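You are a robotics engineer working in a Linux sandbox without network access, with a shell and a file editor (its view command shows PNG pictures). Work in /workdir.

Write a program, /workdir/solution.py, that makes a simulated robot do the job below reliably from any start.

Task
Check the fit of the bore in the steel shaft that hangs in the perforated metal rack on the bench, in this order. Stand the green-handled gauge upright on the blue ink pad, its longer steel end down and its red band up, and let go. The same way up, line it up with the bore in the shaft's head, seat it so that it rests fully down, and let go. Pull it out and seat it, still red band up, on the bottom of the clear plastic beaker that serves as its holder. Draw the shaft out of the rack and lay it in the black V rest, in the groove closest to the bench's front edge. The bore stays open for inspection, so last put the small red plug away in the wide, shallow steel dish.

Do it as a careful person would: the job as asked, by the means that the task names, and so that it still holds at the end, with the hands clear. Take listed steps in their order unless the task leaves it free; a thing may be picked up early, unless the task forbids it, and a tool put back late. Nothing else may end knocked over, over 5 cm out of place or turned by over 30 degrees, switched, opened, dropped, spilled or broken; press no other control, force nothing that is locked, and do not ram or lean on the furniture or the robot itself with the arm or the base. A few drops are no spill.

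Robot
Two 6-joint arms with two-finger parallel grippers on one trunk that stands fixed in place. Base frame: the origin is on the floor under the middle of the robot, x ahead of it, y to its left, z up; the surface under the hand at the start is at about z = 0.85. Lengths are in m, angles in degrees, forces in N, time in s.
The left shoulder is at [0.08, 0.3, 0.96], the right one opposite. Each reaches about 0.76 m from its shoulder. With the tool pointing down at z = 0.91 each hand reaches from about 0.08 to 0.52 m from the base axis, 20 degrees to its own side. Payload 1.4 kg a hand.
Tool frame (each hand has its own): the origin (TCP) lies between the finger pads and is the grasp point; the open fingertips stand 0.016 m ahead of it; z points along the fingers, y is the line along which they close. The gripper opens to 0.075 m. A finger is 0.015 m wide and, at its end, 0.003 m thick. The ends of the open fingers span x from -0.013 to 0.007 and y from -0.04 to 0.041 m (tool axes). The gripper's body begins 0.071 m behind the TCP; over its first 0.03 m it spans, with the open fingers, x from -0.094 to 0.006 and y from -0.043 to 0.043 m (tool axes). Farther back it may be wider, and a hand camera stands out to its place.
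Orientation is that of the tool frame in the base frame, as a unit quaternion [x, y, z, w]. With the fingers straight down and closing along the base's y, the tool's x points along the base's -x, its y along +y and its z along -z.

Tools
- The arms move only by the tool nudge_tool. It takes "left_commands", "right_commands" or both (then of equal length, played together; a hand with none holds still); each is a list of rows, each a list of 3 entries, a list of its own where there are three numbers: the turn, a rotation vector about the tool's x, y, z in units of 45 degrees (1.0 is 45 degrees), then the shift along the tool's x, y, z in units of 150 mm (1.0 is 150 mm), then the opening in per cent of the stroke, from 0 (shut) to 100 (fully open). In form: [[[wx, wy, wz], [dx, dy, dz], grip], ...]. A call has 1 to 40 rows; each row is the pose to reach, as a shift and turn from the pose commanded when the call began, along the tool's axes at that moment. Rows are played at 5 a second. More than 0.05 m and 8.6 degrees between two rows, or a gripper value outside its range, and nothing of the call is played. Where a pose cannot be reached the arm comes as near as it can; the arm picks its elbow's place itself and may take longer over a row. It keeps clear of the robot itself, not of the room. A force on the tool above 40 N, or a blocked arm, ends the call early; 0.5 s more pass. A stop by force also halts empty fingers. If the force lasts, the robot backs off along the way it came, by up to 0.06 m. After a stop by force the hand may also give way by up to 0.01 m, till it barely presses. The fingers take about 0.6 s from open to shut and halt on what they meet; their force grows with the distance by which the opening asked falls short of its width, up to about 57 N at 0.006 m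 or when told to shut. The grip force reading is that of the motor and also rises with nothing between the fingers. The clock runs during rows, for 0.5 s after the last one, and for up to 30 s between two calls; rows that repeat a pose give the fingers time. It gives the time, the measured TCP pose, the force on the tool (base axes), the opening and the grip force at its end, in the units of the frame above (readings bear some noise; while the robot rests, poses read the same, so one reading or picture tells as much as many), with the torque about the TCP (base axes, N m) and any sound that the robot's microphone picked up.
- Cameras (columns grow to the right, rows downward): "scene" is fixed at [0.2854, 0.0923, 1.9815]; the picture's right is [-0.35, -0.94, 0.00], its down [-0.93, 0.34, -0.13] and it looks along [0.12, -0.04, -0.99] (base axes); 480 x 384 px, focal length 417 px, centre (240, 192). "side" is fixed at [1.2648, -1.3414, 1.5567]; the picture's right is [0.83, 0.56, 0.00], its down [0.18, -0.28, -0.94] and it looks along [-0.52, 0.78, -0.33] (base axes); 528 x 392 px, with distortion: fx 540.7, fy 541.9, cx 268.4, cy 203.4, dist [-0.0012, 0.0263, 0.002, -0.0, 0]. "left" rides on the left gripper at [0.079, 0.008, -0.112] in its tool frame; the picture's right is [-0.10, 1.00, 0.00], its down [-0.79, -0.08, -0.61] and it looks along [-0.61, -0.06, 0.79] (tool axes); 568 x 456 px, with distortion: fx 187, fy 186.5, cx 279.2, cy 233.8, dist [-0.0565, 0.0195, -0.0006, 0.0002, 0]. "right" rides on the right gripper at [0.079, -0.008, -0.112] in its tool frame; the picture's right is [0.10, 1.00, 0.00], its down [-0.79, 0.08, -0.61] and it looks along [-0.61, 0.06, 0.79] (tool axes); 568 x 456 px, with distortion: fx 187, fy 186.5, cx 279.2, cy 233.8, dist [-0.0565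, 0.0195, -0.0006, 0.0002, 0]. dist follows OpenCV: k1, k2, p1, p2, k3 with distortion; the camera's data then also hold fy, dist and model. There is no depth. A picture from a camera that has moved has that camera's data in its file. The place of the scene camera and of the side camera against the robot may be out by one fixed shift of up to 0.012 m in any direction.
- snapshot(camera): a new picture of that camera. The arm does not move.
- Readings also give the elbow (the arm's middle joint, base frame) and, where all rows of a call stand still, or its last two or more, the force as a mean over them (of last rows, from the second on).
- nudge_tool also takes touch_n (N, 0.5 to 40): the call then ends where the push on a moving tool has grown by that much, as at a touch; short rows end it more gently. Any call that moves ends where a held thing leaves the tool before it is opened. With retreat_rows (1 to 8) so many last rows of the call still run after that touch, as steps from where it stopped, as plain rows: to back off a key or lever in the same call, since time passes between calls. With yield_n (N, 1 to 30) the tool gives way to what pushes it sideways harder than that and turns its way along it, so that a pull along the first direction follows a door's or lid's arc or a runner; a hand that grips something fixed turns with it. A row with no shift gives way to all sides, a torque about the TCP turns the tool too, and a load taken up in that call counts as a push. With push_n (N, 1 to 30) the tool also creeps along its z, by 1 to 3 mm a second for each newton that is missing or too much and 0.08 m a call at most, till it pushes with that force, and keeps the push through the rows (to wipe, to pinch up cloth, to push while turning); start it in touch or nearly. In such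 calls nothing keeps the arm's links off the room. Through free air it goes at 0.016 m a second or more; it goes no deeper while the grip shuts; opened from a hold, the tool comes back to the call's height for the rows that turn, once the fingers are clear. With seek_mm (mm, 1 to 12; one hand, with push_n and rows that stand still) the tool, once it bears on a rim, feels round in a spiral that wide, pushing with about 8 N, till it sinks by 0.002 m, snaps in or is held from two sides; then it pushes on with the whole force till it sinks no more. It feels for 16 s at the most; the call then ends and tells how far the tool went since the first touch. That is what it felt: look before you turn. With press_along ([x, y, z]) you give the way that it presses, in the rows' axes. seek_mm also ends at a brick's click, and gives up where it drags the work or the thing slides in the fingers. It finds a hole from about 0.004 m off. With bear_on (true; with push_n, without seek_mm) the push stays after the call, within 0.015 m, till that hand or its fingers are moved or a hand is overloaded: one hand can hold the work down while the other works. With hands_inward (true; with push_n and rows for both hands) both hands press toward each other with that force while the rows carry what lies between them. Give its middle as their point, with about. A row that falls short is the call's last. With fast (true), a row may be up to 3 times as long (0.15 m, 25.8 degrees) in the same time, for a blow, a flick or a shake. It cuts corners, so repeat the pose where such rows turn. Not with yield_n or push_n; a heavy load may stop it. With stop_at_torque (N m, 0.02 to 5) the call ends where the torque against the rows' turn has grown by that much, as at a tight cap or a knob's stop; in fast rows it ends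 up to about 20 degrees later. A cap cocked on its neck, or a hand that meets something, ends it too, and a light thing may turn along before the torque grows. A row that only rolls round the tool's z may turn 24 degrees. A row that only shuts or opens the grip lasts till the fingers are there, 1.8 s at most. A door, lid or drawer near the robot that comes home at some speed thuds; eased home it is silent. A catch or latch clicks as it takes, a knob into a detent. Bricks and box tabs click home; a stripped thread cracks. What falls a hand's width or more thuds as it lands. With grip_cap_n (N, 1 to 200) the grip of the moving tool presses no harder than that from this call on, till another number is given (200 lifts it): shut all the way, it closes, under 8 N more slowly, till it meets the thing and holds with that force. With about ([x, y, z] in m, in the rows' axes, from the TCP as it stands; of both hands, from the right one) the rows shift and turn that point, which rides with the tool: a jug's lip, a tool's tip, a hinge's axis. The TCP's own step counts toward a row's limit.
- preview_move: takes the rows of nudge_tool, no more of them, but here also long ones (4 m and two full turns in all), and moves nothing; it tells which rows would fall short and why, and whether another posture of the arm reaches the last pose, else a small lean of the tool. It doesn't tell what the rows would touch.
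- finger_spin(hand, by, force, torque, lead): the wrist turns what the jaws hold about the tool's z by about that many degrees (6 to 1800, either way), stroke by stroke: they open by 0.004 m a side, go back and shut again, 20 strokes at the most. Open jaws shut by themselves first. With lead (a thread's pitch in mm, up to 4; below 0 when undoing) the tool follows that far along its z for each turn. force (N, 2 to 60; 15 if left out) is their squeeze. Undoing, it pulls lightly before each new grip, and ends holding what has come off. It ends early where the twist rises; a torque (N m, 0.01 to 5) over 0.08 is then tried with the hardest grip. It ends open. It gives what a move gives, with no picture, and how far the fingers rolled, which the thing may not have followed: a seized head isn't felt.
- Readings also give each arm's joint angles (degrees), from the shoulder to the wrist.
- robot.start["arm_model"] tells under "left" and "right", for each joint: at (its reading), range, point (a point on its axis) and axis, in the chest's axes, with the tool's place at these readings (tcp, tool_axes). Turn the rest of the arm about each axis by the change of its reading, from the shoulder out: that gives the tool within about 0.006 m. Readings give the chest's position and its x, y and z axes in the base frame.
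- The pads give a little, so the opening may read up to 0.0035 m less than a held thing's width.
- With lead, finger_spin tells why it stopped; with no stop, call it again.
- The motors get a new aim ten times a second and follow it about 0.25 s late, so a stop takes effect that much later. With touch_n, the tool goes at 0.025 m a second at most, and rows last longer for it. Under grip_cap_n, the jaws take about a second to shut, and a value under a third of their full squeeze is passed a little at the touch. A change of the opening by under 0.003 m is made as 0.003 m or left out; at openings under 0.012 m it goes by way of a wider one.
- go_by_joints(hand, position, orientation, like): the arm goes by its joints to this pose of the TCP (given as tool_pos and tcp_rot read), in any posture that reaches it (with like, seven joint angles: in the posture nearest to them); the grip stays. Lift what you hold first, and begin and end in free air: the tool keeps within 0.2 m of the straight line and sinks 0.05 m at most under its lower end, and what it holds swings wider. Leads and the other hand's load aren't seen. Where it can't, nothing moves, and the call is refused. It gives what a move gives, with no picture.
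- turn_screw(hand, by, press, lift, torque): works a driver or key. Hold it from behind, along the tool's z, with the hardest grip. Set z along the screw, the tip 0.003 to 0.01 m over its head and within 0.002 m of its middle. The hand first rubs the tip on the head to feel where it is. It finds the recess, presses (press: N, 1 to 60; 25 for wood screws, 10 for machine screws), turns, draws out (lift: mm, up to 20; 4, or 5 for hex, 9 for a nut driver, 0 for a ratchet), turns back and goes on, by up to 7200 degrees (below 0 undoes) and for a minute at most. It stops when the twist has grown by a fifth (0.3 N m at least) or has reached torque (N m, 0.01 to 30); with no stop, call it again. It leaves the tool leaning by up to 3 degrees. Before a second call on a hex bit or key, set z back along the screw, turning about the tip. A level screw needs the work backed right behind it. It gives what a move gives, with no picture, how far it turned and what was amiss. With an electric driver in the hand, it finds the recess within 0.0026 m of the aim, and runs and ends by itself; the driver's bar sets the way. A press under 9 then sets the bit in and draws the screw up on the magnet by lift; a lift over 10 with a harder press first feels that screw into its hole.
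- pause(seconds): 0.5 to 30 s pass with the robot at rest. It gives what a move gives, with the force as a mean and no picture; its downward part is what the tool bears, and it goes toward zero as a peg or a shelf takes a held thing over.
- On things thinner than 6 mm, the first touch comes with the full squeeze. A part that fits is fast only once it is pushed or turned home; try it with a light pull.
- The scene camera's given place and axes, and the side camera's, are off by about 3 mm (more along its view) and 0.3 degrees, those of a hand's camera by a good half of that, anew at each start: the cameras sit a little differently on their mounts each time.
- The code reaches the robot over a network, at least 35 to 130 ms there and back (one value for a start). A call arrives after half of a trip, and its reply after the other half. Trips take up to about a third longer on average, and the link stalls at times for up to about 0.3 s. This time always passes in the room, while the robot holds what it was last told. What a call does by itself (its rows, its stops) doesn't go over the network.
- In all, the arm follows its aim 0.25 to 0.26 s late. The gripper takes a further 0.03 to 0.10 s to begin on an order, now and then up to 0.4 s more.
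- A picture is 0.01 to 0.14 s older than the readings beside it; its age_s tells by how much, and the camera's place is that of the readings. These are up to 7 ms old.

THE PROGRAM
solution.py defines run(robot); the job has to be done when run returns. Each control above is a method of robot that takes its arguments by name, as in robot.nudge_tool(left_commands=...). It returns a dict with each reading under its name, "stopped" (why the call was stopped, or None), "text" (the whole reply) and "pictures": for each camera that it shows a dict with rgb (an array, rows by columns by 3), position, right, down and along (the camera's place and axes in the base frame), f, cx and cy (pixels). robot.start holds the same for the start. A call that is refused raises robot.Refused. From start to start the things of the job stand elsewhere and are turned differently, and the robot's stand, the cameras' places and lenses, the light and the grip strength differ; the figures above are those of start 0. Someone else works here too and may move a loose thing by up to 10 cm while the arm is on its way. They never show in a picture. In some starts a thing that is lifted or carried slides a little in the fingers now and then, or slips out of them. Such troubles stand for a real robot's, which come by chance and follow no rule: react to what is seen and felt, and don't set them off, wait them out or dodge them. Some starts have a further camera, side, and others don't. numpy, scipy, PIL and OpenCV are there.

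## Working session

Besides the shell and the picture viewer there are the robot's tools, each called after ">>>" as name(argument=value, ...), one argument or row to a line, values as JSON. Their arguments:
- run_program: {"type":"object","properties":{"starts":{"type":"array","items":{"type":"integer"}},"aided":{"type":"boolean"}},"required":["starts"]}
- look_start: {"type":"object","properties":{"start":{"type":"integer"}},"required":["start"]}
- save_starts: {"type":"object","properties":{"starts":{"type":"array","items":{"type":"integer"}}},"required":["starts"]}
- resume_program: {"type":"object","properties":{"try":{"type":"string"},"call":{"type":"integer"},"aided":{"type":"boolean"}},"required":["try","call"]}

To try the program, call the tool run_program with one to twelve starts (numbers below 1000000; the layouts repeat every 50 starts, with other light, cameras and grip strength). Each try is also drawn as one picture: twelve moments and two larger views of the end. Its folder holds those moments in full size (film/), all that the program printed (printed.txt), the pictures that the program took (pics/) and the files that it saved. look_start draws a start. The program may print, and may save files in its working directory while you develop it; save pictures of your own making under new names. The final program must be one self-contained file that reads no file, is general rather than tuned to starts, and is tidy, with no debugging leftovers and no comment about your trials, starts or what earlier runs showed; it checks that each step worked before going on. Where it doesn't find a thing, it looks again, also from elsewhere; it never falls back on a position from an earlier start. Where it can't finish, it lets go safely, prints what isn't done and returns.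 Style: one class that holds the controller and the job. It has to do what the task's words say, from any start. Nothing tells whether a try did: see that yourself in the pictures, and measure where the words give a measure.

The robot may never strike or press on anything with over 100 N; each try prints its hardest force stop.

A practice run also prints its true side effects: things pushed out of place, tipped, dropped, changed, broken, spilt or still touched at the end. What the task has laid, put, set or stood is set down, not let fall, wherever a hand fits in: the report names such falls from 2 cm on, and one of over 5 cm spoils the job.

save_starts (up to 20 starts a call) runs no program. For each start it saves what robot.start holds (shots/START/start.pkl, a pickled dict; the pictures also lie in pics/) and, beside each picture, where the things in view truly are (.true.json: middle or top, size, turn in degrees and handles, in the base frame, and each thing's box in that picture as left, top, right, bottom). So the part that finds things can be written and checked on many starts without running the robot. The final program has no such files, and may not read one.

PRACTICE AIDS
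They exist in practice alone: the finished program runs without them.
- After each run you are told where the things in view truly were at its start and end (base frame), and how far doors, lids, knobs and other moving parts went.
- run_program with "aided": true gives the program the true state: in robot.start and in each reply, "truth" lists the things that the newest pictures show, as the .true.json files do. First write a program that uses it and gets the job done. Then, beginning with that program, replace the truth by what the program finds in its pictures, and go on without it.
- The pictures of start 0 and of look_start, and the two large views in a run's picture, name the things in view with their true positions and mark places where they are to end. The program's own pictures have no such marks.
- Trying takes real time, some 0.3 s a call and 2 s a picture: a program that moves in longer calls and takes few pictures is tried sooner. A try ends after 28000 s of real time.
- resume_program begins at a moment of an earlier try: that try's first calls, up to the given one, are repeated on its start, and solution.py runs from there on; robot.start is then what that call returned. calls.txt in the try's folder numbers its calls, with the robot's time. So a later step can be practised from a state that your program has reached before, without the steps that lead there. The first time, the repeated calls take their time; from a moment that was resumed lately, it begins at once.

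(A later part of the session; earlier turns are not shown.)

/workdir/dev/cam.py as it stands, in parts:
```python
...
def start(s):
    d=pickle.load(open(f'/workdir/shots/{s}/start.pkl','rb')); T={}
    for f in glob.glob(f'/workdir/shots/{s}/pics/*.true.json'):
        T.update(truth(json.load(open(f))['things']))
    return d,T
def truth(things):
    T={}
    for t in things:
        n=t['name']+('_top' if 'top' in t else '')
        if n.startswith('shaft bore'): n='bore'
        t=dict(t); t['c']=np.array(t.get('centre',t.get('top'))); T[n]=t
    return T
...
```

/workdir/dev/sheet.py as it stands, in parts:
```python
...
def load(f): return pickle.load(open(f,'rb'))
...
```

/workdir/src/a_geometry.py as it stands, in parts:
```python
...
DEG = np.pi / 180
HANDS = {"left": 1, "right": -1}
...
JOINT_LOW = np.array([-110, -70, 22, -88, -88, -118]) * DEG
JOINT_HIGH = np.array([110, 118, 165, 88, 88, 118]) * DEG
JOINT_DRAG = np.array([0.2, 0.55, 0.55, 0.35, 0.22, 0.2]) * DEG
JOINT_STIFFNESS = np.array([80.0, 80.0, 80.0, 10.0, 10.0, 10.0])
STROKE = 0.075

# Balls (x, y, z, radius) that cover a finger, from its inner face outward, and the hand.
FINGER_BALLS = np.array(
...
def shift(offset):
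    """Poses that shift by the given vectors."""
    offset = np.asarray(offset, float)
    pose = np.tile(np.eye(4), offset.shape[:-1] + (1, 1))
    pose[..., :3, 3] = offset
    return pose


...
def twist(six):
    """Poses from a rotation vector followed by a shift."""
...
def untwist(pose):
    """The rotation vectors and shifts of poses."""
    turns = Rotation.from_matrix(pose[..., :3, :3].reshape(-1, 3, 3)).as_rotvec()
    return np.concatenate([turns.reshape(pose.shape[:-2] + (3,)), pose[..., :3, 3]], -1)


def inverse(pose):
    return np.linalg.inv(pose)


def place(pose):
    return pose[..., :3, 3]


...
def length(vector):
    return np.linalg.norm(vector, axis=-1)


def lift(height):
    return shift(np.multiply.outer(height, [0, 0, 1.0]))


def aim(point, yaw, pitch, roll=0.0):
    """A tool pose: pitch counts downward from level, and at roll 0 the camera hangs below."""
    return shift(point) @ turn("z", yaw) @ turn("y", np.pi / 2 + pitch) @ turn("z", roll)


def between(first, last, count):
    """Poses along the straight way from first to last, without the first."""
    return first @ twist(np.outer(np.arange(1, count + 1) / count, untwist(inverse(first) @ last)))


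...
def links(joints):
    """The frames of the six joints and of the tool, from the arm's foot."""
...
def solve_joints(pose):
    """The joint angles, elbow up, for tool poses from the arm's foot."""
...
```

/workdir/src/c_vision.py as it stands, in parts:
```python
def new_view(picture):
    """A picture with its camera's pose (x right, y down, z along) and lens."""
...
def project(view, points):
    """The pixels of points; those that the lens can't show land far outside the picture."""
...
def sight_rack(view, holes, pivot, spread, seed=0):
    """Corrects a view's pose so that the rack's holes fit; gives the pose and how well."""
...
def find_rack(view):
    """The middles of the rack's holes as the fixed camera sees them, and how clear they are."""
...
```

```bash
cd /workdir && cat > src/d_motion.py <<'E'


class Setback(Exception):
    """A step went wrong; the job looks at the bench again and takes it up afresh."""


class BoreCheck:
    """The controller of both arms, and the job."""

    def __init__(self, robot):
        self.robot = robot
        self.readings = robot.start
        self.random = np.random.default_rng(0)
        self.holes = None
        self.scene_fix = np.eye(4)
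        self.things = {}
        self.arms = {}
        chest = np.array(robot.start["chest position"])
        for hand, side in HANDS.items():
            self.arms[hand] = Record(
                foot=shift(chest + [0.06, 0.3 * side, 0]), error=ERROR_MEAN.copy(), sightings=[],
                bias=np.zeros(6), drag=np.zeros(6), weight=0.0, opening=STROKE, load=None)
            self.adopt_pose(hand)

    # Where the arms are.

    def read_pose(self, hand):
        """The tool's pose as the motors tell it."""
        pose = shift(self.readings[hand + "_tool_pos"])
        pose[:3, :3] = Rotation.from_quat(self.readings[hand + "_tcp_rot"]).as_matrix()
        return pose

    def read_joints(self, hand):
        return solve_joints(inverse(self.arms[hand].foot) @ self.read_pose(hand))

    def pose_at(self, hand, joints, error=None):
        """The tool's true pose at these joint readings."""
        error = self.arms[hand].error if error is None else error
        return shift(error[6:9]) @ self.arms[hand].foot @ links(joints + error[:6])[-1]

    def tool(self, hand):
        return self.pose_at(hand, self.read_joints(hand))

    def joints_for(self, hand, pose):
        """The joint readings at which the tool truly has this pose."""
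        arm = self.arms[hand]
        return solve_joints(inverse(shift(arm.error[6:9]) @ arm.foot) @ pose) - arm.error[:6]

    @staticmethod
    def slack(joints):
        """How far joint angles stay inside their ranges."""
        return np.minimum(joints - JOINT_LOW, JOINT_HIGH - joints).min(-1)

    def gap(self, hand):
        return self.readings[hand + "_finger_gap"]

    # Moving.

    def command_for(self, hand, joints, drag, weight):
        """The poses to ask for, so that the soft joints come to rest at these angles."""
        arm = self.arms[hand]
        frames = links(joints)
        axes = np.stack([frame[..., :3, k] for frame, k in zip(frames, (2, 1, 1, 1, 0, 2))], -2)
        levers = np.stack([place(frames[-1]) - place(frame) for frame in frames[:6]], -2)
        sag = np.cross(axes, levers)[..., 2] * np.asarray(weight)[..., None] / JOINT_STIFFNESS
        asked = joints + arm.bias + JOINT_DRAG * drag + sag
        return arm.foot @ links(np.clip(asked, JOINT_LOW - 6 * DEG * (np.arange(6) == 2),
                                        JOINT_HIGH))[-1]

    def adopt_pose(self, hand):
        """Takes the arm's present pose as its aim."""
        arm = self.arms[hand]
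        arm.aim = self.read_joints(hand)
        arm.command = self.command_for(hand, arm.aim, arm.drag, arm.weight)

    def call(self, control, **arguments):
        self.readings = getattr(self.robot, control)(**arguments)
        return self.readings

    def play(self, paths, weights=None, **options):
        """Plays rows of joint angles, one list for each hand; False if the robot stopped."""
        count = max(map(len, paths.values()))
        plans = {}
        for hand, path in paths.items():
            arm = self.arms[hand]
            path = np.vstack([path] + [path[-1]] * (count - len(path)))
            drags = []
            for step in np.diff(np.vstack([arm.aim, path]), axis=0):
                arm.drag = np.clip(arm.drag + step / (0.12 * DEG), -1, 1)
                drags.append(arm.drag)
            weight = (weights or {}).get(hand, arm.weight)
            plans[hand] = self.command_for(hand, path, np.array(drags),
                                           np.linspace(arm.weight, weight, count + 1)[1:])
            arm.aim, arm.weight = path[-1], weight
        for first in range(0, count, 40):
            commands = {}
            for hand, poses in plans.items():
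                arm, poses = self.arms[hand], poses[first:first + 40]
                commands[hand + "_commands"] = [
                    [(row[:3] / (45 * DEG)).tolist(), (row[3:] / 0.15).tolist(),
                     float(100 * arm.opening / STROKE)]
                    for row in untwist(inverse(arm.command) @ poses)]
                arm.command = poses[-1]
            reply = self.call("nudge_tool", **commands, **options)
            if reply["stopped"] or any("out of reach" in key for key in reply):
                for hand in plans:
                    self.adopt_pose(hand)
                return False
        return True

    def pace(self, hand, path, speed):
        """Rows along a way of joint angles, eased at both ends, at a speed in m/s at most."""
        path = np.vstack([self.arms[hand].aim, path])
        marks = np.linspace(0, len(path) - 1, 12 * len(path) - 11)
        path = np.column_stack([np.interp(marks, range(len(path)), column) for column in path.T])
        poses = links(path)[-1]
        steps = untwist(inverse(poses[:-1]) @ poses[1:])
        turning = np.maximum(length(steps[:, :3]), np.abs(np.diff(path, axis=0)).max(1))
        rows = np.r_[0, np.cumsum(np.maximum(length(steps[:, 3:]) / (speed / 5),
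                                             turning / min(5.5 * DEG, speed * 0.9)) + 1e-9)]
        count = int(np.ceil(rows[-1])) + (2 if rows[-1] > 2 else 0)
        ease = np.minimum(1, np.minimum(np.arange(1, count + 1), np.arange(count, 0, -1)) / 3)
        marks = np.cumsum(ease) / ease.sum() * rows[-1]
        return np.column_stack([np.interp(marks, rows, column) for column in path.T])

    def follow(self, hand, path, speed):
        if not self.play({hand: self.pace(hand, path, speed)}):
            raise Setback(f"the {hand} arm was stopped: {self.readings['stopped']}")

    def glide(self, hand, pose, speed=0.05):
        """Takes the tool straight to a pose."""
        path = self.joints_for(hand, between(self.pose_at(hand, self.arms[hand].aim), pose, 12))
        if self.slack(path).min() < -3 * DEG:
            raise Setback(f"the {hand} arm can't reach")
        self.follow(hand, path, speed)

    def settle(self, hand, tolerance=0.001, tries=6):
        """Corrects the command in free air until the tool rests where it was sent."""
        arm = self.arms[hand]
        for _ in range(tries):
            joints = self.read_joints(hand)
            miss = untwist(inverse(links(joints)[-1]) @ links(arm.aim)[-1])
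            if length(miss[3:]) < tolerance and length(miss[:3]) < 10 * tolerance:
                return
            goal, arm.aim = arm.aim, joints
            arm.bias = arm.bias + 0.8 * np.clip(goal - joints, -1.5 * DEG, 1.5 * DEG)
            if not self.play({hand: [goal, goal]}):
                raise Setback(f"the {hand} arm was stopped: {self.readings['stopped']}")

    def open_to(self, hand, opening, **options):
        """Sets the fingers' opening and gives them time."""
        self.arms[hand].opening = opening
        self.play({hand: [self.arms[hand].aim] * 5}, **options)

    def reset_command(self, hand):
        """Makes the robot's idea of the commanded pose agree with the program's."""
        command = self.arms[hand].command
        self.call("go_by_joints", hand=hand, position=place(command).tolist(),
                  orientation=Rotation.from_matrix(command[:3, :3]).as_quat().tolist(),
                  like=list(self.readings[hand + "_joint angles"]))

    # Looking.

    def look(self, camera):
        """A new picture, with the camera's true pose as far as it is known."""
        view = new_view(self.call("snapshot", camera=camera)["pictures"][camera])
        view.camera = camera
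        if camera in HANDS:
            view.joints = self.read_joints(camera)
            view.mount = inverse(self.arms[camera].foot @ links(view.joints)[-1]) @ view.pose
            view.pose = view.mount
            for side in (1, -1):
                finger = (FINGER_HULL + [0, self.gap(camera) / 2, 0]) * [1, side, 1]
                cv2.fillConvexPoly(view.free, cv2.convexHull(
                    project(view, finger).astype(np.int32)), 0)
            view.free[int(project(view, np.array(BODY_EDGE))[1]):] = 0
            view.pose = self.camera_pose(view, self.arms[camera].error)
        else:
            view.pose = self.scene_fix @ view.pose
        return view

    def camera_pose(self, view, error):
        return self.pose_at(view.camera, view.joints, error) @ view.mount @ twist(error[9:])

    def sight(self, view):
        """Fixes a hand's view on the rack's holes and calibrates that arm with it."""
        arm = self.arms[view.camera]
        spread = np.r_[[1, 1, 1], [0.003] * 3] * np.r_[[DEG] * 3, [1] * 3]
        spread *= (3.0, 1.5, 1.0)[min(len(arm.sightings), 2)]
        pivot = place(self.pose_at(view.camera, view.joints))
        for seed in range(4):
            pose, quality = sight_rack(view, self.holes, pivot, spread * (1 + seed / 4), seed)
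            if quality > 0.55:
                break
        else:
            return False
        view.pose = pose
        arm.sightings.append(Record(camera=view.camera, joints=view.joints, mount=view.mount,
                                    pose=pose))

        def misses(error):
            return np.concatenate(
                [untwist(inverse(seen.pose) @ self.camera_pose(seen, error)) / SIGHTING_SPREAD
                 for seen in arm.sightings] + [(error - ERROR_MEAN) / ERROR_SPREAD])
        arm.error = least_squares(misses, arm.error, x_scale=ERROR_SPREAD, loss="soft_l1",
                                  f_scale=2).x
        return True
E
cat >> src/a_geometry.py <<'E'
E
python - <<'E'
s=open('/workdir/src/a_geometry.py').read()
s=s.replace('''# Balls (x, y''','''# An arm's errors: six joint zeros, the shift of its foot, the turn and shift of its camera.
ERROR_MEAN = np.r_[np.array([0, 0.5, 0, 1.5, 0, 0]) * DEG, np.zeros(9)]
ERROR_SPREAD = np.r_[np.array([0.6, 0.6, 0.7, 3, 2.5, 4]) * DEG, 0.012, 0.012, 0.004,
                     [0.15 * DEG] * 3, [0.0015] * 3]
SIGHTING_SPREAD = np.r_[[0.25 * DEG] * 3, [0.001] * 3]

# What the gripper hides from its camera: a finger's corners and the edge of the body.
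FINGER_HULL = np.array([(0.009, -0.002, 0.018), (0.009, 0.005, 0.018), (-0.012, -0.002, 0.018),
                        (0.009, -0.002, -0.075), (0.009, 0.024, -0.075),
                        (-0.09, -0.002, -0.071), (-0.09, 0.024, -0.071)])
BODY_EDGE = (-0.09, 0.0, -0.069)

# Balls (x, y''')
open('/workdir/src/a_geometry.py','w').write(s)
E
cat > dev/build.py <<'E'
import glob
def build():
    s=''.join(open(f).read() for f in sorted(glob.glob('/workdir/src/[a-z]_*.py')))
    open('/workdir/dev/job.py','w').write(s); return s
if __name__=='__main__': build()
E
cat > dev/dbg.py <<'E'
import sys,time,pickle
sys.path.insert(0,'/workdir/dev')
import job
from job import *
from cam import truth
np.set_printoptions(precision=4,suppress=True,linewidth=200)
def mm(v): return (np.asarray(v)*1e3).round(1)
def dg(v): return (np.asarray(v)/DEG).round(2)
class Dbg(BoreCheck):
    def __init__(s,robot,log=True):
        if log: sys.stdout=open('log.txt','w',buffering=1)
        s.n=0; s.T={}; s.t0=time.time(); s.ncall=0; s.verbose=True
        if 'truth' in robot.start: s.T.update(truth(robot.start['truth']))
        super().__init__(robot)
    def call(s,control,**k):
        t=time.time(); o=super().call(control,**k); s.ncall+=1
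        if o.get('truth'): s.T.update(truth(o['truth']))
        if control!='snapshot' and s.verbose:
            for h in HANDS:
                if h+'_commands' in k or k.get('hand')==h:
                    a=s.arms[h]; q=s.read_joints(h)
                    print('   #%d t%.1f %s n%d'%(s.ncall,o['time'],h[0],len(k.get(h+'_commands',[]))),'at',mm(place(s.tool(h))),'miss',mm(place(links(q)[-1])-place(links(a.aim)[-1])),'dq',dg(q-a.aim),'F',o[h+'_ft_force'],'gap %.1f'%(1e3*s.gap(h)),o['stopped'] or '',[v for kk,v in o.items() if 'reach' in kk] or '','%.1fs'%(time.time()-t))
        return o
    def look(s,camera):
        v=super().look(camera); s.keep(v); return v
    def keep(s,v):
        v.n=s.n; d=dict(vars(v)); d['fields']={}; d['T']=dict(s.T); d['holes']=s.holes; d['things']=pickle.loads(pickle.dumps(s.things)); d['read']={k:x for k,x in s.readings.items() if k not in('pictures','truth','text')}
        d['tools']={h:s.tool(h) for h in HANDS}; d['loads']={h:s.arms[h].load for h in HANDS}
        pickle.dump(d,open('v%03d_%s.pkl'%(s.n,v.camera),'wb')); print('   #%d look'%s.ncall,s.n,v.camera); s.n+=1
    def sight(s,v):
        p0=v.pose; ok=super().sight(v); e=s.arms[v.camera].error
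        d=untwist(inverse(p0)@v.pose); r=untwist(inverse(s.camera_pose(v,e))@v.pose)
        print('   sight',ok,'change',dg(d[:3]),mm(d[3:]),'resid',dg(r[:3]),mm(r[3:]),'err',dg(e[:6]),mm(e[6:9]),dg(e[9:12]),mm(e[12:]))
        if ok:
            f='v%03d_%s.pkl'%(v.n,v.camera); x=pickle.load(open(f,'rb')); x['pose0']=x['pose']; x['pose']=v.pose; pickle.dump(x,open(f,'wb'))
        return ok
def loadview(f): return Record(**pickle.load(open(f,'rb')))
E
cat > solution.py <<'E'
import sys; sys.path.insert(0,'/workdir/dev')
from dbg import *
def run(robot):
    J=Dbg(robot)
    def jgo(h,T,speed=0.15):
        q=J.joints_for(h,T); print('go',h,dg(q),dg(J.slack(q))); assert J.slack(q)>0
        J.follow(h,[q],speed)
    for h in HANDS: J.glide(h,lift(0.08)@J.tool(h),0.1)
    for h,s in HANDS.items(): jgo(h,aim([0.4,0.3*s,1.12],0,50*DEG)); J.reset_command(h)
    for h,s in HANDS.items(): jgo(h,aim([0.26,0.58*s,1.15],s*55*DEG,50*DEG))
    v=J.look('scene'); J.holes,_=find_rack(v)
    pose,fit=sight_rack(v,J.holes,place(v.pose),np.r_[[0.3*DEG]*3,[0.006]*3]); J.scene_fix=pose@inverse(v.pose)
    mid=J.holes[2]; print('bore',mid,J.T['bore']['c'])
    for h,s in HANDS.items():
        foot=place(J.arms[h].foot); az=np.arctan2(*(mid+[0.1,0.04,0]-foot)[1::-1])
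        for r,z,pitch,roll,daz,dyaw in [(0.5,1.15,42,0,0,0),(0.47,1.13,42,60*s,-s*12,s*25),(0.52,1.14,30,-60*s,s*12,-s*35),(0.62,1.11,15,0,0,0)]:
            a=az+daz*DEG; jgo(h,aim([foot[0]+r*np.cos(a),foot[1]+r*np.sin(a),z],a+dyaw*DEG,pitch*DEG,roll*DEG)); J.settle(h)
            J.sight(J.look(h))
        jgo(h,aim([0.26,0.58*s,1.15],s*55*DEG,50*DEG))
    # the left gripper as the right camera sees it
    jgo('right',aim([0.45,-0.10,1.19],75*DEG,25*DEG)); J.settle('right')
    for roll,op in [(0,0.075),(0,0.018),(90,0.018),(90,0.075),(-90,0.075)]:
        jgo('left',aim([0.56,0.08,1.12],-15*DEG,10*DEG,roll*DEG)); J.open_to('left',op); J.look('right'); J.look('left')
    # how near may the hands come
    jgo('left',aim([0.5,0.0,1.18],-35*DEG,10*DEG)); J.open_to('left',0.02)
    J.glide('right',aim([0.42,-0.06,1.13],35*DEG,10*DEG),0.1); J.open_to('right',0.045)
    J.glide('right',aim([0.5,0.0,1.13],35*DEG,10*DEG)); J.settle('right'); J.look('right'); J.look('left')
    J.glide('right',aim([0.5,0.0,1.145],35*DEG,10*DEG)); J.look('right')
E
python dev/build.py; python -c "import sys; sys.path.insert(0,'dev'); import dbg"
```

```text
(no output)
```

>>> run_program(
  starts=[0],
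  aided=true,
)

```text
start 0: the program crashed; ended at 17 s after 9 calls; force stops 0; side effects: none; picture: runs/009_start0/film.png
truly, at the start (base frame, m): green plug gauge middle [0.447, 0.03, 0.863], turned -90.0 degrees; ink pad top [0.459, -0.286, 0.864], turned -101.0 degrees; shaft bore at A4 top [0.65, 0.082, 0.999], turned -90.0 degrees; beaker top [0.373, -0.048, 0.854], turned -59.0 degrees; steel shaft middle [0.65, 0.082, 0.948], turned -16.0 degrees; black V rest front groove top [0.61, -0.25, 0.868], turned -90.0 degrees; red bore plug middle [0.457, 0.109, 0.867], turned 150.0 degrees; steel parts dish middle [0.42, 0.237, 0.871], turned 101.0 degrees; ink pad middle [0.495, -0.293, 0.858], turned -101.0 degrees; right bench drawer middle [0.483, -0.379, 0.74], slid to 0.0 (shut 0.0, open 0.34); plastic beaker middle [0.373, -0.048, 0.893], turned -59.0 degrees; left bench drawer middle [0.483, 0.52, 0.74], slid to 0.0 (shut 0.0, open 0.34); leak tester start button middle [0.61, 0.578, 0.886], slid to -0.0 (shut 0.0, open 0.004); leak tester power switch middle [0.607, 0.627, 0.879], turned to 0.0 degrees (shut 0.0, open 90.0); route card middle [0.66, -0.6, 0.85], turned -86.0 degrees
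truly, at the end (base frame, m): green plug gauge middle [0.447, 0.03, 0.863], turned -90.0 degrees; ink pad top [0.459, -0.286, 0.864], turned -101.0 degrees; shaft bore at A4 top [0.65, 0.082, 0.999], turned -90.0 degrees; beaker top [0.373, -0.048, 0.854], turned -59.0 degrees; steel shaft middle [0.65, 0.082, 0.948], turned -16.0 degrees; black V rest front groove top [0.61, -0.25, 0.868], turned -90.0 degrees; red bore plug middle [0.457, 0.109, 0.867], turned 150.0 degrees; steel parts dish middle [0.42, 0.237, 0.871], turned 101.0 degrees; leak tester start button middle [0.61, 0.578, 0.886], slid to -0.0 (shut 0.0, open 0.004); leak tester power switch middle [0.607, 0.627, 0.879], turned to 0.0 degrees (shut 0.0, open 90.0)
truly, parts that move: right bench drawer slides from 0 (shut) to 340 (open) mm: 0 at the start, 0 to 0 on the way, 0 at the end; left bench drawer slides from 0 (shut) to 340 (open) mm: 0 at the start, 0 to 0 on the way, 0 at the end; leak tester start button slides from 0 (shut) to 4 (open) mm: -0 at the start, -0 to -0 on the way, -0 at the end; leak tester power switch turns from 0 (shut) to 90 (open) degrees: 0 at the start, 0 to 0 on the way, 0 at the end; clamp wedge bolt slides from 0 (shut) to 72 (open) mm: 0 at the start, 0 to 0 on the way, 0 at the end
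Traceback (most recent call last):
  File "solution.py", line 11, in run
    v=J.look('scene'); J.holes,_=find_rack(v)
  File "/workdir/dev/dbg.py", line 25, in look
    v=super().look(camera); s.keep(v); return v
                            ~~~~~~^^^
  File "/workdir/dev/dbg.py", line 28, in keep
    d['tools']={h:s.tool(h) for h in HANDS}; d['loads']={h:s.arms[h].load for h in HANDS}
                  ~~~~~~^^^
  File "/workdir/dev/job.py", line 443, in tool
    return self.pose_at(hand, self.read_joints(hand))
                              ~~~~~~~~~~~~~~~~^^^^^^
  File "/workdir/dev/job.py", line 435, in read_joints
    return solve_joints(inverse(self.arms[hand].foot) @ self.read_pose(hand))
                                                        ~~~~~~~~~~~~~~^^^^^^
  File "/workdir/dev/job.py", line 430, in read_pose
    pose = shift(self.readings[hand + "_tool_pos"])
                 ~~~~~~~~~~~~~^^^^^^^^^^^^^^^^^^^^
KeyError: 'left_tool_pos'
```

```bash
cd /workdir && python - <<'E'
s=open('src/d_motion.py').read()
s=s.replace('''        self.readings = getattr(self.robot, control)(**arguments)
        return self.readings
''','''        reply = getattr(self.robot, control)(**arguments)
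        if "left_tool_pos" in reply:
            self.readings = reply
        return reply
''')
open('src/d_motion.py','w').write(s)
E
python dev/build.py
```

```text
(no output)
```

>>> run_program(
  starts=[0],
  aided=true,
)

```text
start 0: the program ran to its end; ended at 158 s after 99 calls; force stops 0; side effects: none; picture: runs/010_start0/film.png
truly, at the start (base frame, m): green plug gauge middle [0.447, 0.03, 0.863], turned -90.0 degrees; ink pad top [0.459, -0.286, 0.864], turned -101.0 degrees; shaft bore at A4 top [0.65, 0.082, 0.999], turned -90.0 degrees; beaker top [0.373, -0.048, 0.854], turned -59.0 degrees; steel shaft middle [0.65, 0.082, 0.948], turned -16.0 degrees; black V rest front groove top [0.61, -0.25, 0.868], turned -90.0 degrees; red bore plug middle [0.457, 0.109, 0.867], turned 150.0 degrees; steel parts dish middle [0.42, 0.237, 0.871], turned 101.0 degrees; ink pad middle [0.495, -0.293, 0.858], turned -101.0 degrees; right bench drawer middle [0.483, -0.379, 0.74], slid to 0.0 (shut 0.0, open 0.34); plastic beaker middle [0.373, -0.048, 0.893], turned -59.0 degrees; left bench drawer middle [0.483, 0.52, 0.74], slid to 0.0 (shut 0.0, open 0.34); leak tester start button middle [0.61, 0.578, 0.886], slid to -0.0 (shut 0.0, open 0.004); leak tester power switch middle [0.607, 0.627, 0.879], turned to 0.0 degrees (shut 0.0, open 90.0); route card middle [0.66, -0.6, 0.85], turned -86.0 degrees
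truly, at the end (base frame, m): green plug gauge middle [0.447, 0.03, 0.863], turned -90.0 degrees; ink pad top [0.459, -0.286, 0.864], turned -101.0 degrees; shaft bore at A4 top [0.65, 0.082, 0.999], turned -90.0 degrees; beaker top [0.373, -0.048, 0.854], turned -59.0 degrees; steel shaft middle [0.65, 0.082, 0.948], turned -16.0 degrees; black V rest front groove top [0.61, -0.25, 0.868], turned -90.0 degrees; red bore plug middle [0.457, 0.109, 0.867], turned 150.0 degrees; steel parts dish middle [0.42, 0.237, 0.871], turned 101.0 degrees; plastic beaker middle [0.373, -0.048, 0.893], turned -59.0 degrees; ink pad middle [0.495, -0.293, 0.858], turned -101.0 degrees
truly, parts that move: right bench drawer slides from 0 (shut) to 340 (open) mm: 0 at the start, 0 to 0 on the way, 0 at the end; left bench drawer slides from 0 (shut) to 340 (open) mm: 0 at the start, 0 to 0 on the way, 0 at the end; leak tester start button slides from 0 (shut) to 4 (open) mm: -0 at the start, -0 to -0 on the way, -0 at the end; leak tester power switch turns from 0 (shut) to 90 (open) degrees: 0 at the start, 0 to 0 on the way, 0 at the end; clamp wedge bolt slides from 0 (shut) to 72 (open) mm: 0 at the start, 0 to 0 on the way, 0 at the end; red sealing clamp turns from 0 (shut) to 100 (open) degrees: 100 at the start, 100 to 100 on the way, 100 at the end
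```

```bash
cd /workdir; cut -c1-250 runs/010_start0/log.txt
```

```text
   #1 t2.0 l n7 at [391.7 304.1 963.1] miss [-0.5  1.1 -1.3] dq [ 0.18  0.11  0.18 -0.06 -0.    0.06] F [0.7, -0.7, -1.9] gap 75.0   1.1s
   #2 t3.9 r n7 at [ 391.5 -297.6  962.9] miss [-1.3  0.2 -0.2] dq [ 0.04 -0.2   0.35 -0.03 -0.   -0.07] F [0.3, -0.4, -1.7] gap 75.0   1.0s
go left [-0.02 -6.57 84.02 60.55 -0.01 -0.02] 27.45
   #3 t6.5 l n10 at [ 399.7  299.2 1120. ] miss [-0.3 -0.8 -0.1] dq [ 0.06  0.1  -0.16  0.23  0.4   0.03] F [-0.9, 1.2, -1.2] gap 75.0   1.3s
   #4 t7.2 l n0 at [ 399.8  298.9 1119.3] miss [-0.2 -1.1 -0.8] dq [-0.01  0.04  0.06  0.05  0.36 -0.02] F [5.2, 0.5, 6.1] gap 75.0   0.6s
go right [-0.02 -6.57 84.02 60.55 -0.01 -0.02] 27.45
   #5 t9.8 r n10 at [ 397.9 -299.8 1118.6] miss [-2.1  0.2 -1.5] dq [-0.08 -0.17  0.28  0.3  -0.15  0.34] F [3.4, -0.6, 3.0] gap 75.0   1.3s
   #6 t10.5 r n0 at [ 398.1 -300.1 1118.6] miss [-1.9 -0.1 -1.5] dq [-0.15 -0.13  0.25  0.3  -0.19  0.29] F [1.5, 0.3, 1.2] gap 75.0   0.4s
go left [54.32 -2.16 72.12 68.04 -0.44 -0.52] 19.96
   #7 t13.9 l n14 at [ 261.5  580.9 1149.3] miss [ 1.6  0.9 -0.7] dq [-0.33  0.4  -0.27  0.01 -0.45 -0.09] F [-0.7, -1.1, 0.8] gap 75.0   1.6s
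go right [-54.35  -2.12  72.09  68.04   0.42   0.5 ] 19.96
   #8 t17.2 r n14 at [ 260.1 -581.1 1149.2] miss [ 0.1 -1.1 -0.8] dq [ 0.09  0.32 -0.21  0.11  0.4   0.04] F [1.3, -0.4, 1.1] gap 75.0   1.8s
   #9 look 0 scene
bore [0.655 0.085 0.991] [0.65  0.082 0.999]
go left [-14.14  29.39  36.07  64.54  -0.    -0.  ] 14.07
   #10 t22.9 l n20 at [ 545.3  177.2 1152.5] miss [ 0.3 -0.7  2.6] dq [ 0.02 -0.78  1.15 -1.15  0.24 -0.12] F [5.8, -1.2, 5.9] gap 75.0   2.6s
   #11 t23.8 l n2 at [ 544.9  177.5 1144.2] miss [ 0.1 -0.4 -5.9] dq [-0.1   0.36  0.35  0.26 -0.14  0.09] F [4.4, -0.5, 5.3] gap 75.0   0.7s
   #12 t24.8 l n2 at [ 544.3  178.4 1162.7] miss [-0.8  0.5 12.8] dq [ 0.01  0.32 -2.99  1.05 -0.04  0.06] F [2.5, -1.0, 2.4] gap 75.0   0.5s
   #13 t25.7 l n2 at [ 544.   178.5 1152.6] miss [-0.9  0.6  2.6] dq [ 0.04  0.01 -0.64  0.44  0.03  0.09] F [-8.2, 1.1, -6.6] gap 75.0   0.5s
   #14 t26.7 l n2 at [ 545.5  177.7 1145.1] miss [ 0.7 -0.2 -4.9] dq [-0.02 -0.06  1.07 -0.46 -0.01  0.14] F [7.0, -2.4, 5.9] gap 75.0   0.5s
   #15 t27.6 l n2 at [ 544.4  177.8 1149. ] miss [-0.5 -0.1 -1. ] dq [-0.1  -0.39  0.87 -0.41 -0.25 -0.18] F [1.2, 0.7, -0.4] gap 75.0   0.5s
   #16 t28.6 l n2 at [ 546.   178.8 1149.9] miss [ 1.1  0.9 -0.1] dq [ 0.19 -0.16  0.44 -0.49  0.2   0.03] F [-8.8, 1.9, -7.9] gap 75.0   0.5s
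   #17 look 1 left
   sight True change [ 1.17  0.79 -1.27] [5.1 0.3 7.3] resid [ 0.02  0.   -0.01] [0.1 0.1 0.1] err [ 0.13  0.58  0.04  2.54  0.15 -1.37] [11.7  4.   0.9] [ 0.01  0.   -0.  ] [0.1 0.1 0.1]
go left [-39.54  19.56  59.08  57.12 -27.55  33.55] 30.88
   #18 t32.3 l n12 at [ 484.4   93.2 1129.8] miss [ 2.4  0.2 -0.2] dq [ 0.37  0.5  -0.8   0.23  0.5  -0.12] F [4.7, -3.9, 5.3] gap 75.0   1.8s
   #19 t33.3 l n2 at [ 482.2   91.8 1130.1] miss [ 0.1 -1.2  0. ] dq [-0.16  0.44 -0.67  0.42 -0.24 -0.23] F [0.3, -0.5, 0.3] gap 75.0   0.5s
   #20 t34.2 l n2 at [ 482.    93.3 1129.3] miss [ 0.   0.3 -0.7] dq [ 0.07  0.06 -0.03  0.16  0.17  0.21] F [3.7, -4.4, 4.0] gap 75.0   0.5s
   #21 look 2 left
   sight True change [-0.17  0.26  0.52] [-0.1  0.4  0.5] resid [-0.09  0.12  0.3 ] [ 0.  -0.1  0.4] err [-0.04  0.58 -0.01  2.44 -0.06 -1.33] [11.8  4.4  0.5] [0.02 0.04 0.02] [0.3 0.3 0.2]
go left [ 11.59  27.83  52.43  47.89  40.64 -29.04] 30.43
   #22 t39.7 l n21 at [ 579.9  279.8 1143.8] miss [ 0.  -0.9  3.9] dq [-0.16 -0.43  0.06 -0.52 -0.2   0.23] F [-2.6, -1.3, -0.2] gap 75.0   2.7s
   #23 t40.6 l n2 at [ 579.4  281.2 1142. ] miss [-0.4  0.6  2. ] dq [ 0.1  -0.26  0.15 -0.3   0.16  0.12] F [-1.0, -0.1, 0.0] gap 75.0   0.7s
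   #24 t41.6 l n2 at [ 580.   280.7 1139.2] miss [ 0.3  0.1 -0.8] dq [-0.07 -0.06  0.19 -0.12 -0.33 -0.09] F [0.4, 0.3, -0.5] gap 75.0   0.5s
   #25 look 3 left
   sight True change [-0.45  0.17 -0.48] [-1.2  3.5 -0.3] resid [-0.28  0.08 -0.29] [-0.4  1.  -0. ] err [ 0.25  0.76 -0.24  2.54  0.15 -1.39] [11.3  4.6  1.5] [-0.07  0.01  0.03] [-1.   0.6  0.4]
go left [-15.28  25.74  73.66   2.55  -1.01   1.16] 51.66
   #26 t45.5 l n13 at [ 661.6  148.2 1101.8] miss [ 0.5 -0.5 -8.3] dq [-0.03  0.61 -0.09  0.7  -0.08 -0.35] F [5.8, -0.3, 1.3] gap 75.0   1.9s
   #27 t46.4 l n2 at [ 661.   149.  1107.6] miss [-0.3  0.4 -2.5] dq [-0.01  0.08  0.06  0.3  -0.12  0.09] F [1.5, 0.4, -0.7] gap 75.0   0.6s
   #28 t47.4 l n2 at [ 660.9  148.2 1109.2] miss [-0.4 -0.4 -0.8] dq [-0.03 -0.09  0.32 -0.26  0.16  0.35] F [2.4, -0.4, -0.6] gap 75.0   0.5s
   #29 look 4 left
   sight True change [ 0.17 -0.14 -0.03] [ 1.7 -0.1  2.1] resid [ 0.13 -0.11 -0.06] [ 0.9 -0.2  0.9] err [ 0.37  0.81 -0.68  2.94  0.27 -1.32] [11.5  4.   0.5] [-0.04  0.01  0.03] [-1.   0.4  1. ]
go left [55.49 -4.62 74.96 66.59  0.29  1.98] 21.41
   #30 t53.5 l n25 at [ 259.5  579.8 1149.3] miss [-0.5 -0.2 -0.7] dq [ 0.07 -0.24  0.44 -0.25  0.12  0.4 ] F [-0.1, -1.1, -3.0] gap 75.0   3.2s
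go right [31.44 29.39 36.07 64.54 -0.    0.  ] 14.07
   #31 t59.0 r n24 at [ 487.4  -37.  1150.3] miss [0.7 2.  0.4] dq [ 0.23 -0.33  0.83 -1.    0.25  0.13] F [6.5, 4.8, 6.4] gap 75.0   3.0s
   #32 t59.9 r n2 at [ 486.6  -40.1 1145.9] miss [ 0.  -1.  -4.2] dq [-0.05 -0.07  0.81 -0.07  0.14  0.04] F [2.0, 1.2, 3.0] gap 75.0   0.7s
   #33 t60.9 r n2 at [ 485.9  -40.1 1157. ] miss [-0.9 -1.1  7. ] dq [-0.11  0.23 -1.86  0.93 -0.19 -0.03] F [-4.1, -1.6, -3.8] gap 75.0   0.5s
   #34 t61.8 r n2 at [ 486.6  -38.2 1143.3] miss [ 0.   0.9 -6.8] dq [ 0.09 -0.04  1.35 -0.45 -0.    0.01] F [4.5, 2.3, 4.2] gap 75.0   0.5s
   #35 t62.8 r n2 at [ 486.1  -39.9 1157.8] miss [-0.7 -1.   7.9] dq [-0.07 -0.25 -1.03  0.22 -0.04  0.03] F [-1.4, -0.4, -1.1] gap 75.0   0.5s
   #36 t63.7 r n2 at [ 488.2  -37.6 1149.3] miss [ 1.5  1.4 -0.7] dq [ 0.1   1.39 -2.33  1.21  0.12 -0.11] F [-1.9, -1.2, -1.5] gap 75.0   0.5s
   #37 t64.7 r n2 at [ 487.6  -39.5 1149.8] miss [ 0.9 -0.5 -0.2] dq [-0.07  0.91 -1.69  1.07  0.1   0.01] F [6.8, 5.0, 5.5] gap 75.0   0.5s
   #38 look 5 right
   sight True change [ 2.31  3.21 -6.66] [-12.9   1.5   9.6] resid [ 0.03  0.   -0.03] [0.  0.1 0.1] err [ 0.07  0.65  0.1   3.24  1.92 -7.11] [10.  11.2  1. ] [ 0.01  0.   -0.01] [0.  0.2 0.2]
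go right [ 55.39  17.08  62.44  54.92  24.66 -26.12] 33.08
   #39 t68.0 r n10 at [ 401.9   22.2 1127.8] miss [ 0.6 -1.  -2.1] dq [-0.25 -0.28  0.78 -0.46 -0.3   0.16] F [1.1, 2.7, 2.0] gap 75.0   1.7s
   #40 t69.0 r n2 at [ 401.7   21.9 1129.4] miss [ 0.4 -1.3 -0.6] dq [-0.23 -0.1   0.13  0.11 -0.31 -0.08] F [-1.4, -2.1, -3.6] gap 75.0   0.5s
   #41 t69.9 r n2 at [ 401.3   24.  1134. ] miss [-0.1  0.7  4.2] dq [ 0.05 -0.16 -0.44 -0.1  -0.02 -0.07] F [-2.6, -3.8, -2.5] gap 75.0   0.5s
   #42 t70.9 r n2 at [ 399.6   22.4 1122. ] miss [-1.7 -0.8 -8.3] dq [ 0.17 -0.24  1.83 -0.49  0.15 -0.14] F [0.8, 1.4, 1.3] gap 75.0   0.7s
   #43 t71.8 r n2 at [ 401.8   23.1 1134.8] miss [ 0.4 -0.2  5. ] dq [-0.06 -0.07 -0.79  0.19  0.07  0.24] F [-2.8, -3.3, -4.7] gap 75.0   0.5s
   #44 t72.8 r n2 at [ 401.6   23.  1127.3] miss [ 0.3 -0.2 -2.8] dq [-0.03  0.05  0.47 -0.17  0.02 -0.24] F [0.5, 0.9, 1.6] gap 75.0   0.5s
   #45 t73.7 r n2 at [ 401.9   23.7 1129.4] miss [ 0.5  0.4 -0.6] dq [ 0.01  0.    0.23 -0.3   0.08 -0.2 ] F [-1.6, -3.1, -3.0] gap 75.0   0.5s
   #46 look 6 right
   sight True change [-0.07 -0.17 -0.29] [-0.1 -1.6  1.9] resid [-0.05 -0.12 -0.21] [ 0.1 -0.6  0.9] err [-0.05  0.45  0.09  3.35  1.85 -7.26] [11.1 12.6 -0.7] [ 0.02 -0.03 -0.04] [0.4 0.1 0.3]
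go right [  4.04  28.64  50.74  48.92 -43.75  36.06] 28.74
   #47 t79.0 r n20 at [ 551.3 -127.7 1145.4] miss [ 0.6 -0.9  5.4] dq [-0.02 -0.21 -0.7  -0.09  0.36 -0.28] F [-9.8, 0.8, -6.6] gap 75.0   2.6s
   #48 t80.0 r n2 at [ 549.6 -127.5 1137. ] miss [-0.6 -0.7 -3.1] dq [-0.02 -0.14  0.59  0.12  0.25 -0.06] F [1.0, 0.8, 3.0] gap 75.0   0.7s
   #49 t80.9 r n2 at [ 552.3 -126.  1141.7] miss [1.7 0.7 1.7] dq [-0.01  0.28 -0.4  -0.48 -0.31  0.32] F [7.3, 0.1, 5.4] gap 75.0   0.5s
   #50 t81.9 r n2 at [ 547.  -126.8 1134.4] miss [-3.1  0.  -5.8] dq [-0.01 -0.1   0.89  0.72 -0.27 -0.25] F [-0.8, 1.2, -3.0] gap 75.0   0.5s
   #51 t82.8 r n2 at [ 551.6 -126.6 1146.4] miss [0.7 0.1 6.5] dq [-0.05 -0.17 -0.57 -0.58 -0.26  0.22] F [0.2, 0.5, -0.3] gap 75.0   0.5s
   #52 t83.8 r n2 at [ 548.8 -125.6 1130.7] miss [-1.2  1.2 -9.5] dq [ 0.21 -0.13  1.75 -0.21  0.25 -0.  ] F [-1.9, 0.8, -1.3] gap 75.0   0.5s
   #53 t84.7 r n2 at [ 553.1 -127.2 1145.1] miss [ 2.4 -0.5  5.1] dq [-0.06  0.5  -1.62  0.22  0.09  0.06] F [-6.1, 1.0, -4.7] gap 75.0   0.5s
   #54 look 7 right
   sight True change [ 0.19 -0.27  0.45] [1.8 2.  0.5] resid [ 0.03 -0.07  0.21] [ 0.4  0.5 -0.2] err [ 0.05  0.54 -0.08  3.61  1.82 -6.99] [12.4 11.3  0.1] [-0.01 -0.05 -0.08] [1.2 0.2 0.5]
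go right [31.   24.34 75.53  1.07 -2.21  6.89] 53.53
   #55 t88.6 r n13 at [ 590.2   24.9 1111.7] miss [1.2 1.4 1.7] dq [ 0.06  0.49 -1.19  0.79  0.08  0.16] F [6.1, 3.5, 2.8] gap 75.0   1.8s
   #56 t89.5 r n2 at [ 589.8   24.1 1110.5] miss [0.8 0.6 0.5] dq [ 0.    0.28 -0.61  0.42  0.02  0.15] F [5.7, 2.4, 1.9] gap 75.0   0.5s
   #57 t90.5 r n2 at [ 589.3   24.  1110.5] miss [0.3 0.5 0.5] dq [ 0.03  0.19 -0.55  0.52  0.07  0.17] F [5.0, 2.6, 1.4] gap 75.0   0.5s
   #58 look 8 right
   sight True change [0.27 0.08 0.39] [-2.5 -0.6  1.7] resid [0.21 0.06 0.32] [-1.7 -0.5  0.8] err [-0.05  0.59 -0.46  3.97  1.68 -6.98] [12.8 11.7 -0.9] [ 0.02 -0.05 -0.07] [1.  0.  0.9]
go right [-57.89  -1.52  71.63  65.83  -3.58   4.72] 22.17
   #59 t97.5 r n29 at [ 261.7 -583.1 1156.8] miss [ 1.6 -2.9  7.1] dq [-0.02  0.48 -1.66  0.04 -0.06 -0.42] F [1.8, -1.1, 0.8] gap 75.0   3.4s
go right [ 10.07  14.67  54.93  64.09 -56.9  -35.18] 23.91
   #60 t103.5 r n27 at [ 452.7  -99.3 1194.6] miss [2.4 0.7 4.7] dq [ 0.13 -0.49  0.25 -1.68  0.38  0.26] F [4.5, -1.2, 5.4] gap 75.0   3.2s
   #61 t104.5 r n2 at [ 448.7 -101.  1190.7] miss [-1.2 -1.   0.6] dq [-0.13  0.07 -0.43  0.82 -0.16 -0.64] F [-3.3, 0.6, -2.8] gap 75.0   0.6s
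   #62 t105.5 r n2 at [ 450.   -98.4 1185.7] miss [ 0.1  1.6 -4.3] dq [ 0.16  0.12  0.79 -0.32 -0.2   0.15] F [4.2, -2.0, 3.7] gap 75.0   0.5s
   #63 t106.5 r n2 at [ 449.  -100.4 1192.5] miss [-1.  -0.4  2.5] dq [-0.03  0.04 -0.68  0.51  0.02  0.13] F [-0.7, 0.3, -4.1] gap 75.0   0.5s
   #64 t107.5 r n2 at [ 449.9 -100.7 1189.9] miss [-0.1 -0.7 -0.1] dq [-0.09 -0.16  0.25 -0.12  0.04  0.09] F [3.8, -1.3, 3.8] gap 75.0   0.5s
go left [-28.93   7.85  99.43 -10.07 -13.62  -1.08] 65.57
   #65 t113.0 l n25 at [ 558.7   81.  1122.9] miss [-1.4  1.1  2.9] dq [ 0.01 -0.5   0.34 -0.3  -0.03  0.16] F [0.6, -0.3, 3.1] gap 75.0   2.7s
   #66 t114.6 l n5 at [ 558.7   81.  1122.8] miss [-1.4  1.1  2.8] dq [ 0.01 -0.49  0.27 -0.17 -0.04  0.13] F [0.1, 0.2, 1.8] gap 75.0   0.9s
   #67 look 9 right
   #68 look 10 left
go left [-28.93   7.85  99.43 -10.07 -13.62  -1.08] 65.57
   #69 t115.5 l n1 at [ 558.7   80.9 1122.7] miss [-1.4  1.   2.7] dq [-0.01 -0.47  0.28 -0.19 -0.05  0.13] F [0.3, 1.4, 0.9] gap 75.0   0.4s
   #70 t117.4 l n5 at [ 559.    80.7 1121.7] miss [-1.1  0.8  1.7] dq [-0.   -0.37  0.3  -0.23 -0.03  0.1 ] F [0.1, 0.7, 0.7] gap 17.8   0.9s
   #71 look 11 right
   #72 look 12 left
go left [-35.5   10.39 106.28 -19.11 -20.07  87.68] 30.32
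   #73 t121.9 l n19 at [ 558.7   81.1 1122.7] miss [-1.5  1.2  2.7] dq [ 0.04 -0.5   0.6  -0.8   0.11  0.2 ] F [0.3, 0.6, 1.8] gap 17.8   2.1s
   #74 t123.4 l n5 at [ 558.6   80.9 1122.5] miss [-1.6  1.   2.5] dq [ 0.01 -0.48  0.63 -0.85  0.08  0.19] F [-0.6, 0.4, 1.8] gap 17.8   0.9s
   #75 look 13 right
   #76 look 14 left
go left [-35.5   10.39 106.28 -19.11 -20.07  87.68] 30.32
   #77 t124.3 l n1 at [ 558.5   80.8 1122.5] miss [-1.6  0.9  2.5] dq [ 0.   -0.49  0.41 -0.38  0.08  0.08] F [-0.3, 0.6, 2.0] gap 17.8   0.4s
   #78 t126.4 l n5 at [ 558.2   80.6 1122.2] miss [-1.9  0.7  2.2] dq [-0.07 -0.47  0.52 -0.55 -0.07  0.15] F [-0.3, 1.2, 1.6] gap 75.0   1.0s
   #79 look 15 right
   #80 look 16 left
go left [-22.55   5.97 111.61 -20.58  -7.34 -89.94] 28.06
   #81 t134.1 l n35 at [ 559.6   79.6 1122.3] miss [-0.5 -0.4  2.3] dq [-0.04 -0.12  0.15 -0.6   0.05  0.11] F [1.0, 0.0, -0.4] gap 75.0   3.8s
   #82 t135.6 l n5 at [ 559.6   79.9 1122.5] miss [-0.5 -0.1  2.5] dq [-0.06 -0.16  0.16 -0.57 -0.09  0.1 ] F [2.6, -1.1, -1.0] gap 75.0   0.9s
   #83 look 17 right
   #84 look 18 left
go left [-35.9    5.19  88.85   2.89  -0.79   1.22] 66.85
   #85 t140.3 l n20 at [ 500.3   -0.5 1181.4] miss [ 0.3 -0.4  1.4] dq [ 0.04 -0.03  0.11 -0.51  0.23  0.14] F [0.0, 2.4, -2.5] gap 75.0   2.4s
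   #86 t142.2 l n5 at [ 499.8   -0.5 1182.4] miss [-0.2 -0.4  2.4] dq [-0.   -0.09 -0.06 -0.29  0.19  0.13] F [1.5, -0.1, -1.1] gap 20.4   1.0s
   #87 t146.4 r n18 at [ 419.2  -62.6 1129.7] miss [-0.8 -2.6 -0.3] dq [-0.24 -0.5   0.45 -0.02 -0.06 -0.25] F [2.0, 0.6, 0.3] gap 75.0   2.5s
   #88 t148.1 r n5 at [ 418.9  -62.2 1129.6] miss [-1.1 -2.2 -0.4] dq [-0.19 -0.51  0.51 -0.1  -0.1  -0.17] F [1.5, -0.1, 0.9] gap 45.0   0.9s
   #89 t151.1 r n12 at [ 497.7   -4.5 1128.2] miss [-2.1 -4.4 -2. ] dq [-0.3  -0.76  0.67  0.69 -0.15 -0.34] F [-6.6, -7.0, -4.0] gap 44.8   1.7s
   #90 t152.0 r n2 at [ 500.1   -2.2 1128.3] miss [ 0.3 -2.  -1.9] dq [-0.07 -0.03 -0.22  0.96  0.33 -0.35] F [-6.8, -8.0, -4.1] gap 44.8   0.8s
   #91 t153.0 r n2 at [ 499.7   -1.7 1128.2] miss [-0.1 -1.5 -1.9] dq [-0.1  -0.03 -0.18  0.89  0.11 -0.03] F [-3.7, -3.6, 1.4] gap 44.8   0.7s
   #92 t154.0 r n2 at [ 500.3   -0.7 1128.5] miss [ 0.3 -0.7 -1.5] dq [-0.07 -0.04  0.44 -0.46  0.09  0.19] F [-3.1, -4.3, 0.7] gap 44.8   0.7s
   #93 t154.9 r n2 at [ 500.5   -1.2 1128.9] miss [ 0.6 -1.1 -1.2] dq [-0.05  0.05 -0.12  0.41  0.22 -0.29] F [-6.6, -8.0, -3.2] gap 44.8   0.6s
   #94 t155.9 r n2 at [ 500.5   -0.7 1129.1] miss [ 0.5 -0.6 -1. ] dq [-0.11  0.08 -0.09  0.24 -0.06  0.01] F [-5.5, -6.2, -1.1] gap 44.8   0.6s
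   #95 t156.8 r n2 at [ 500.3   -0.9 1129.4] miss [ 0.3 -0.8 -0.6] dq [-0.14  0.   -0.05  0.23 -0.09  0.16] F [-3.6, -4.5, -0.6] gap 44.8   0.6s
   #96 look 19 right
   #97 look 20 left
   #98 t157.9 r n2 at [ 499.1   -2.1 1136.3] miss [-0.4 -1.8 -8.9] dq [-0.07  0.14  0.27  1.31  0.27  0.19] F [-4.2, -6.0, -3.7] gap 44.8   0.7s
   #99 look 21 right
```

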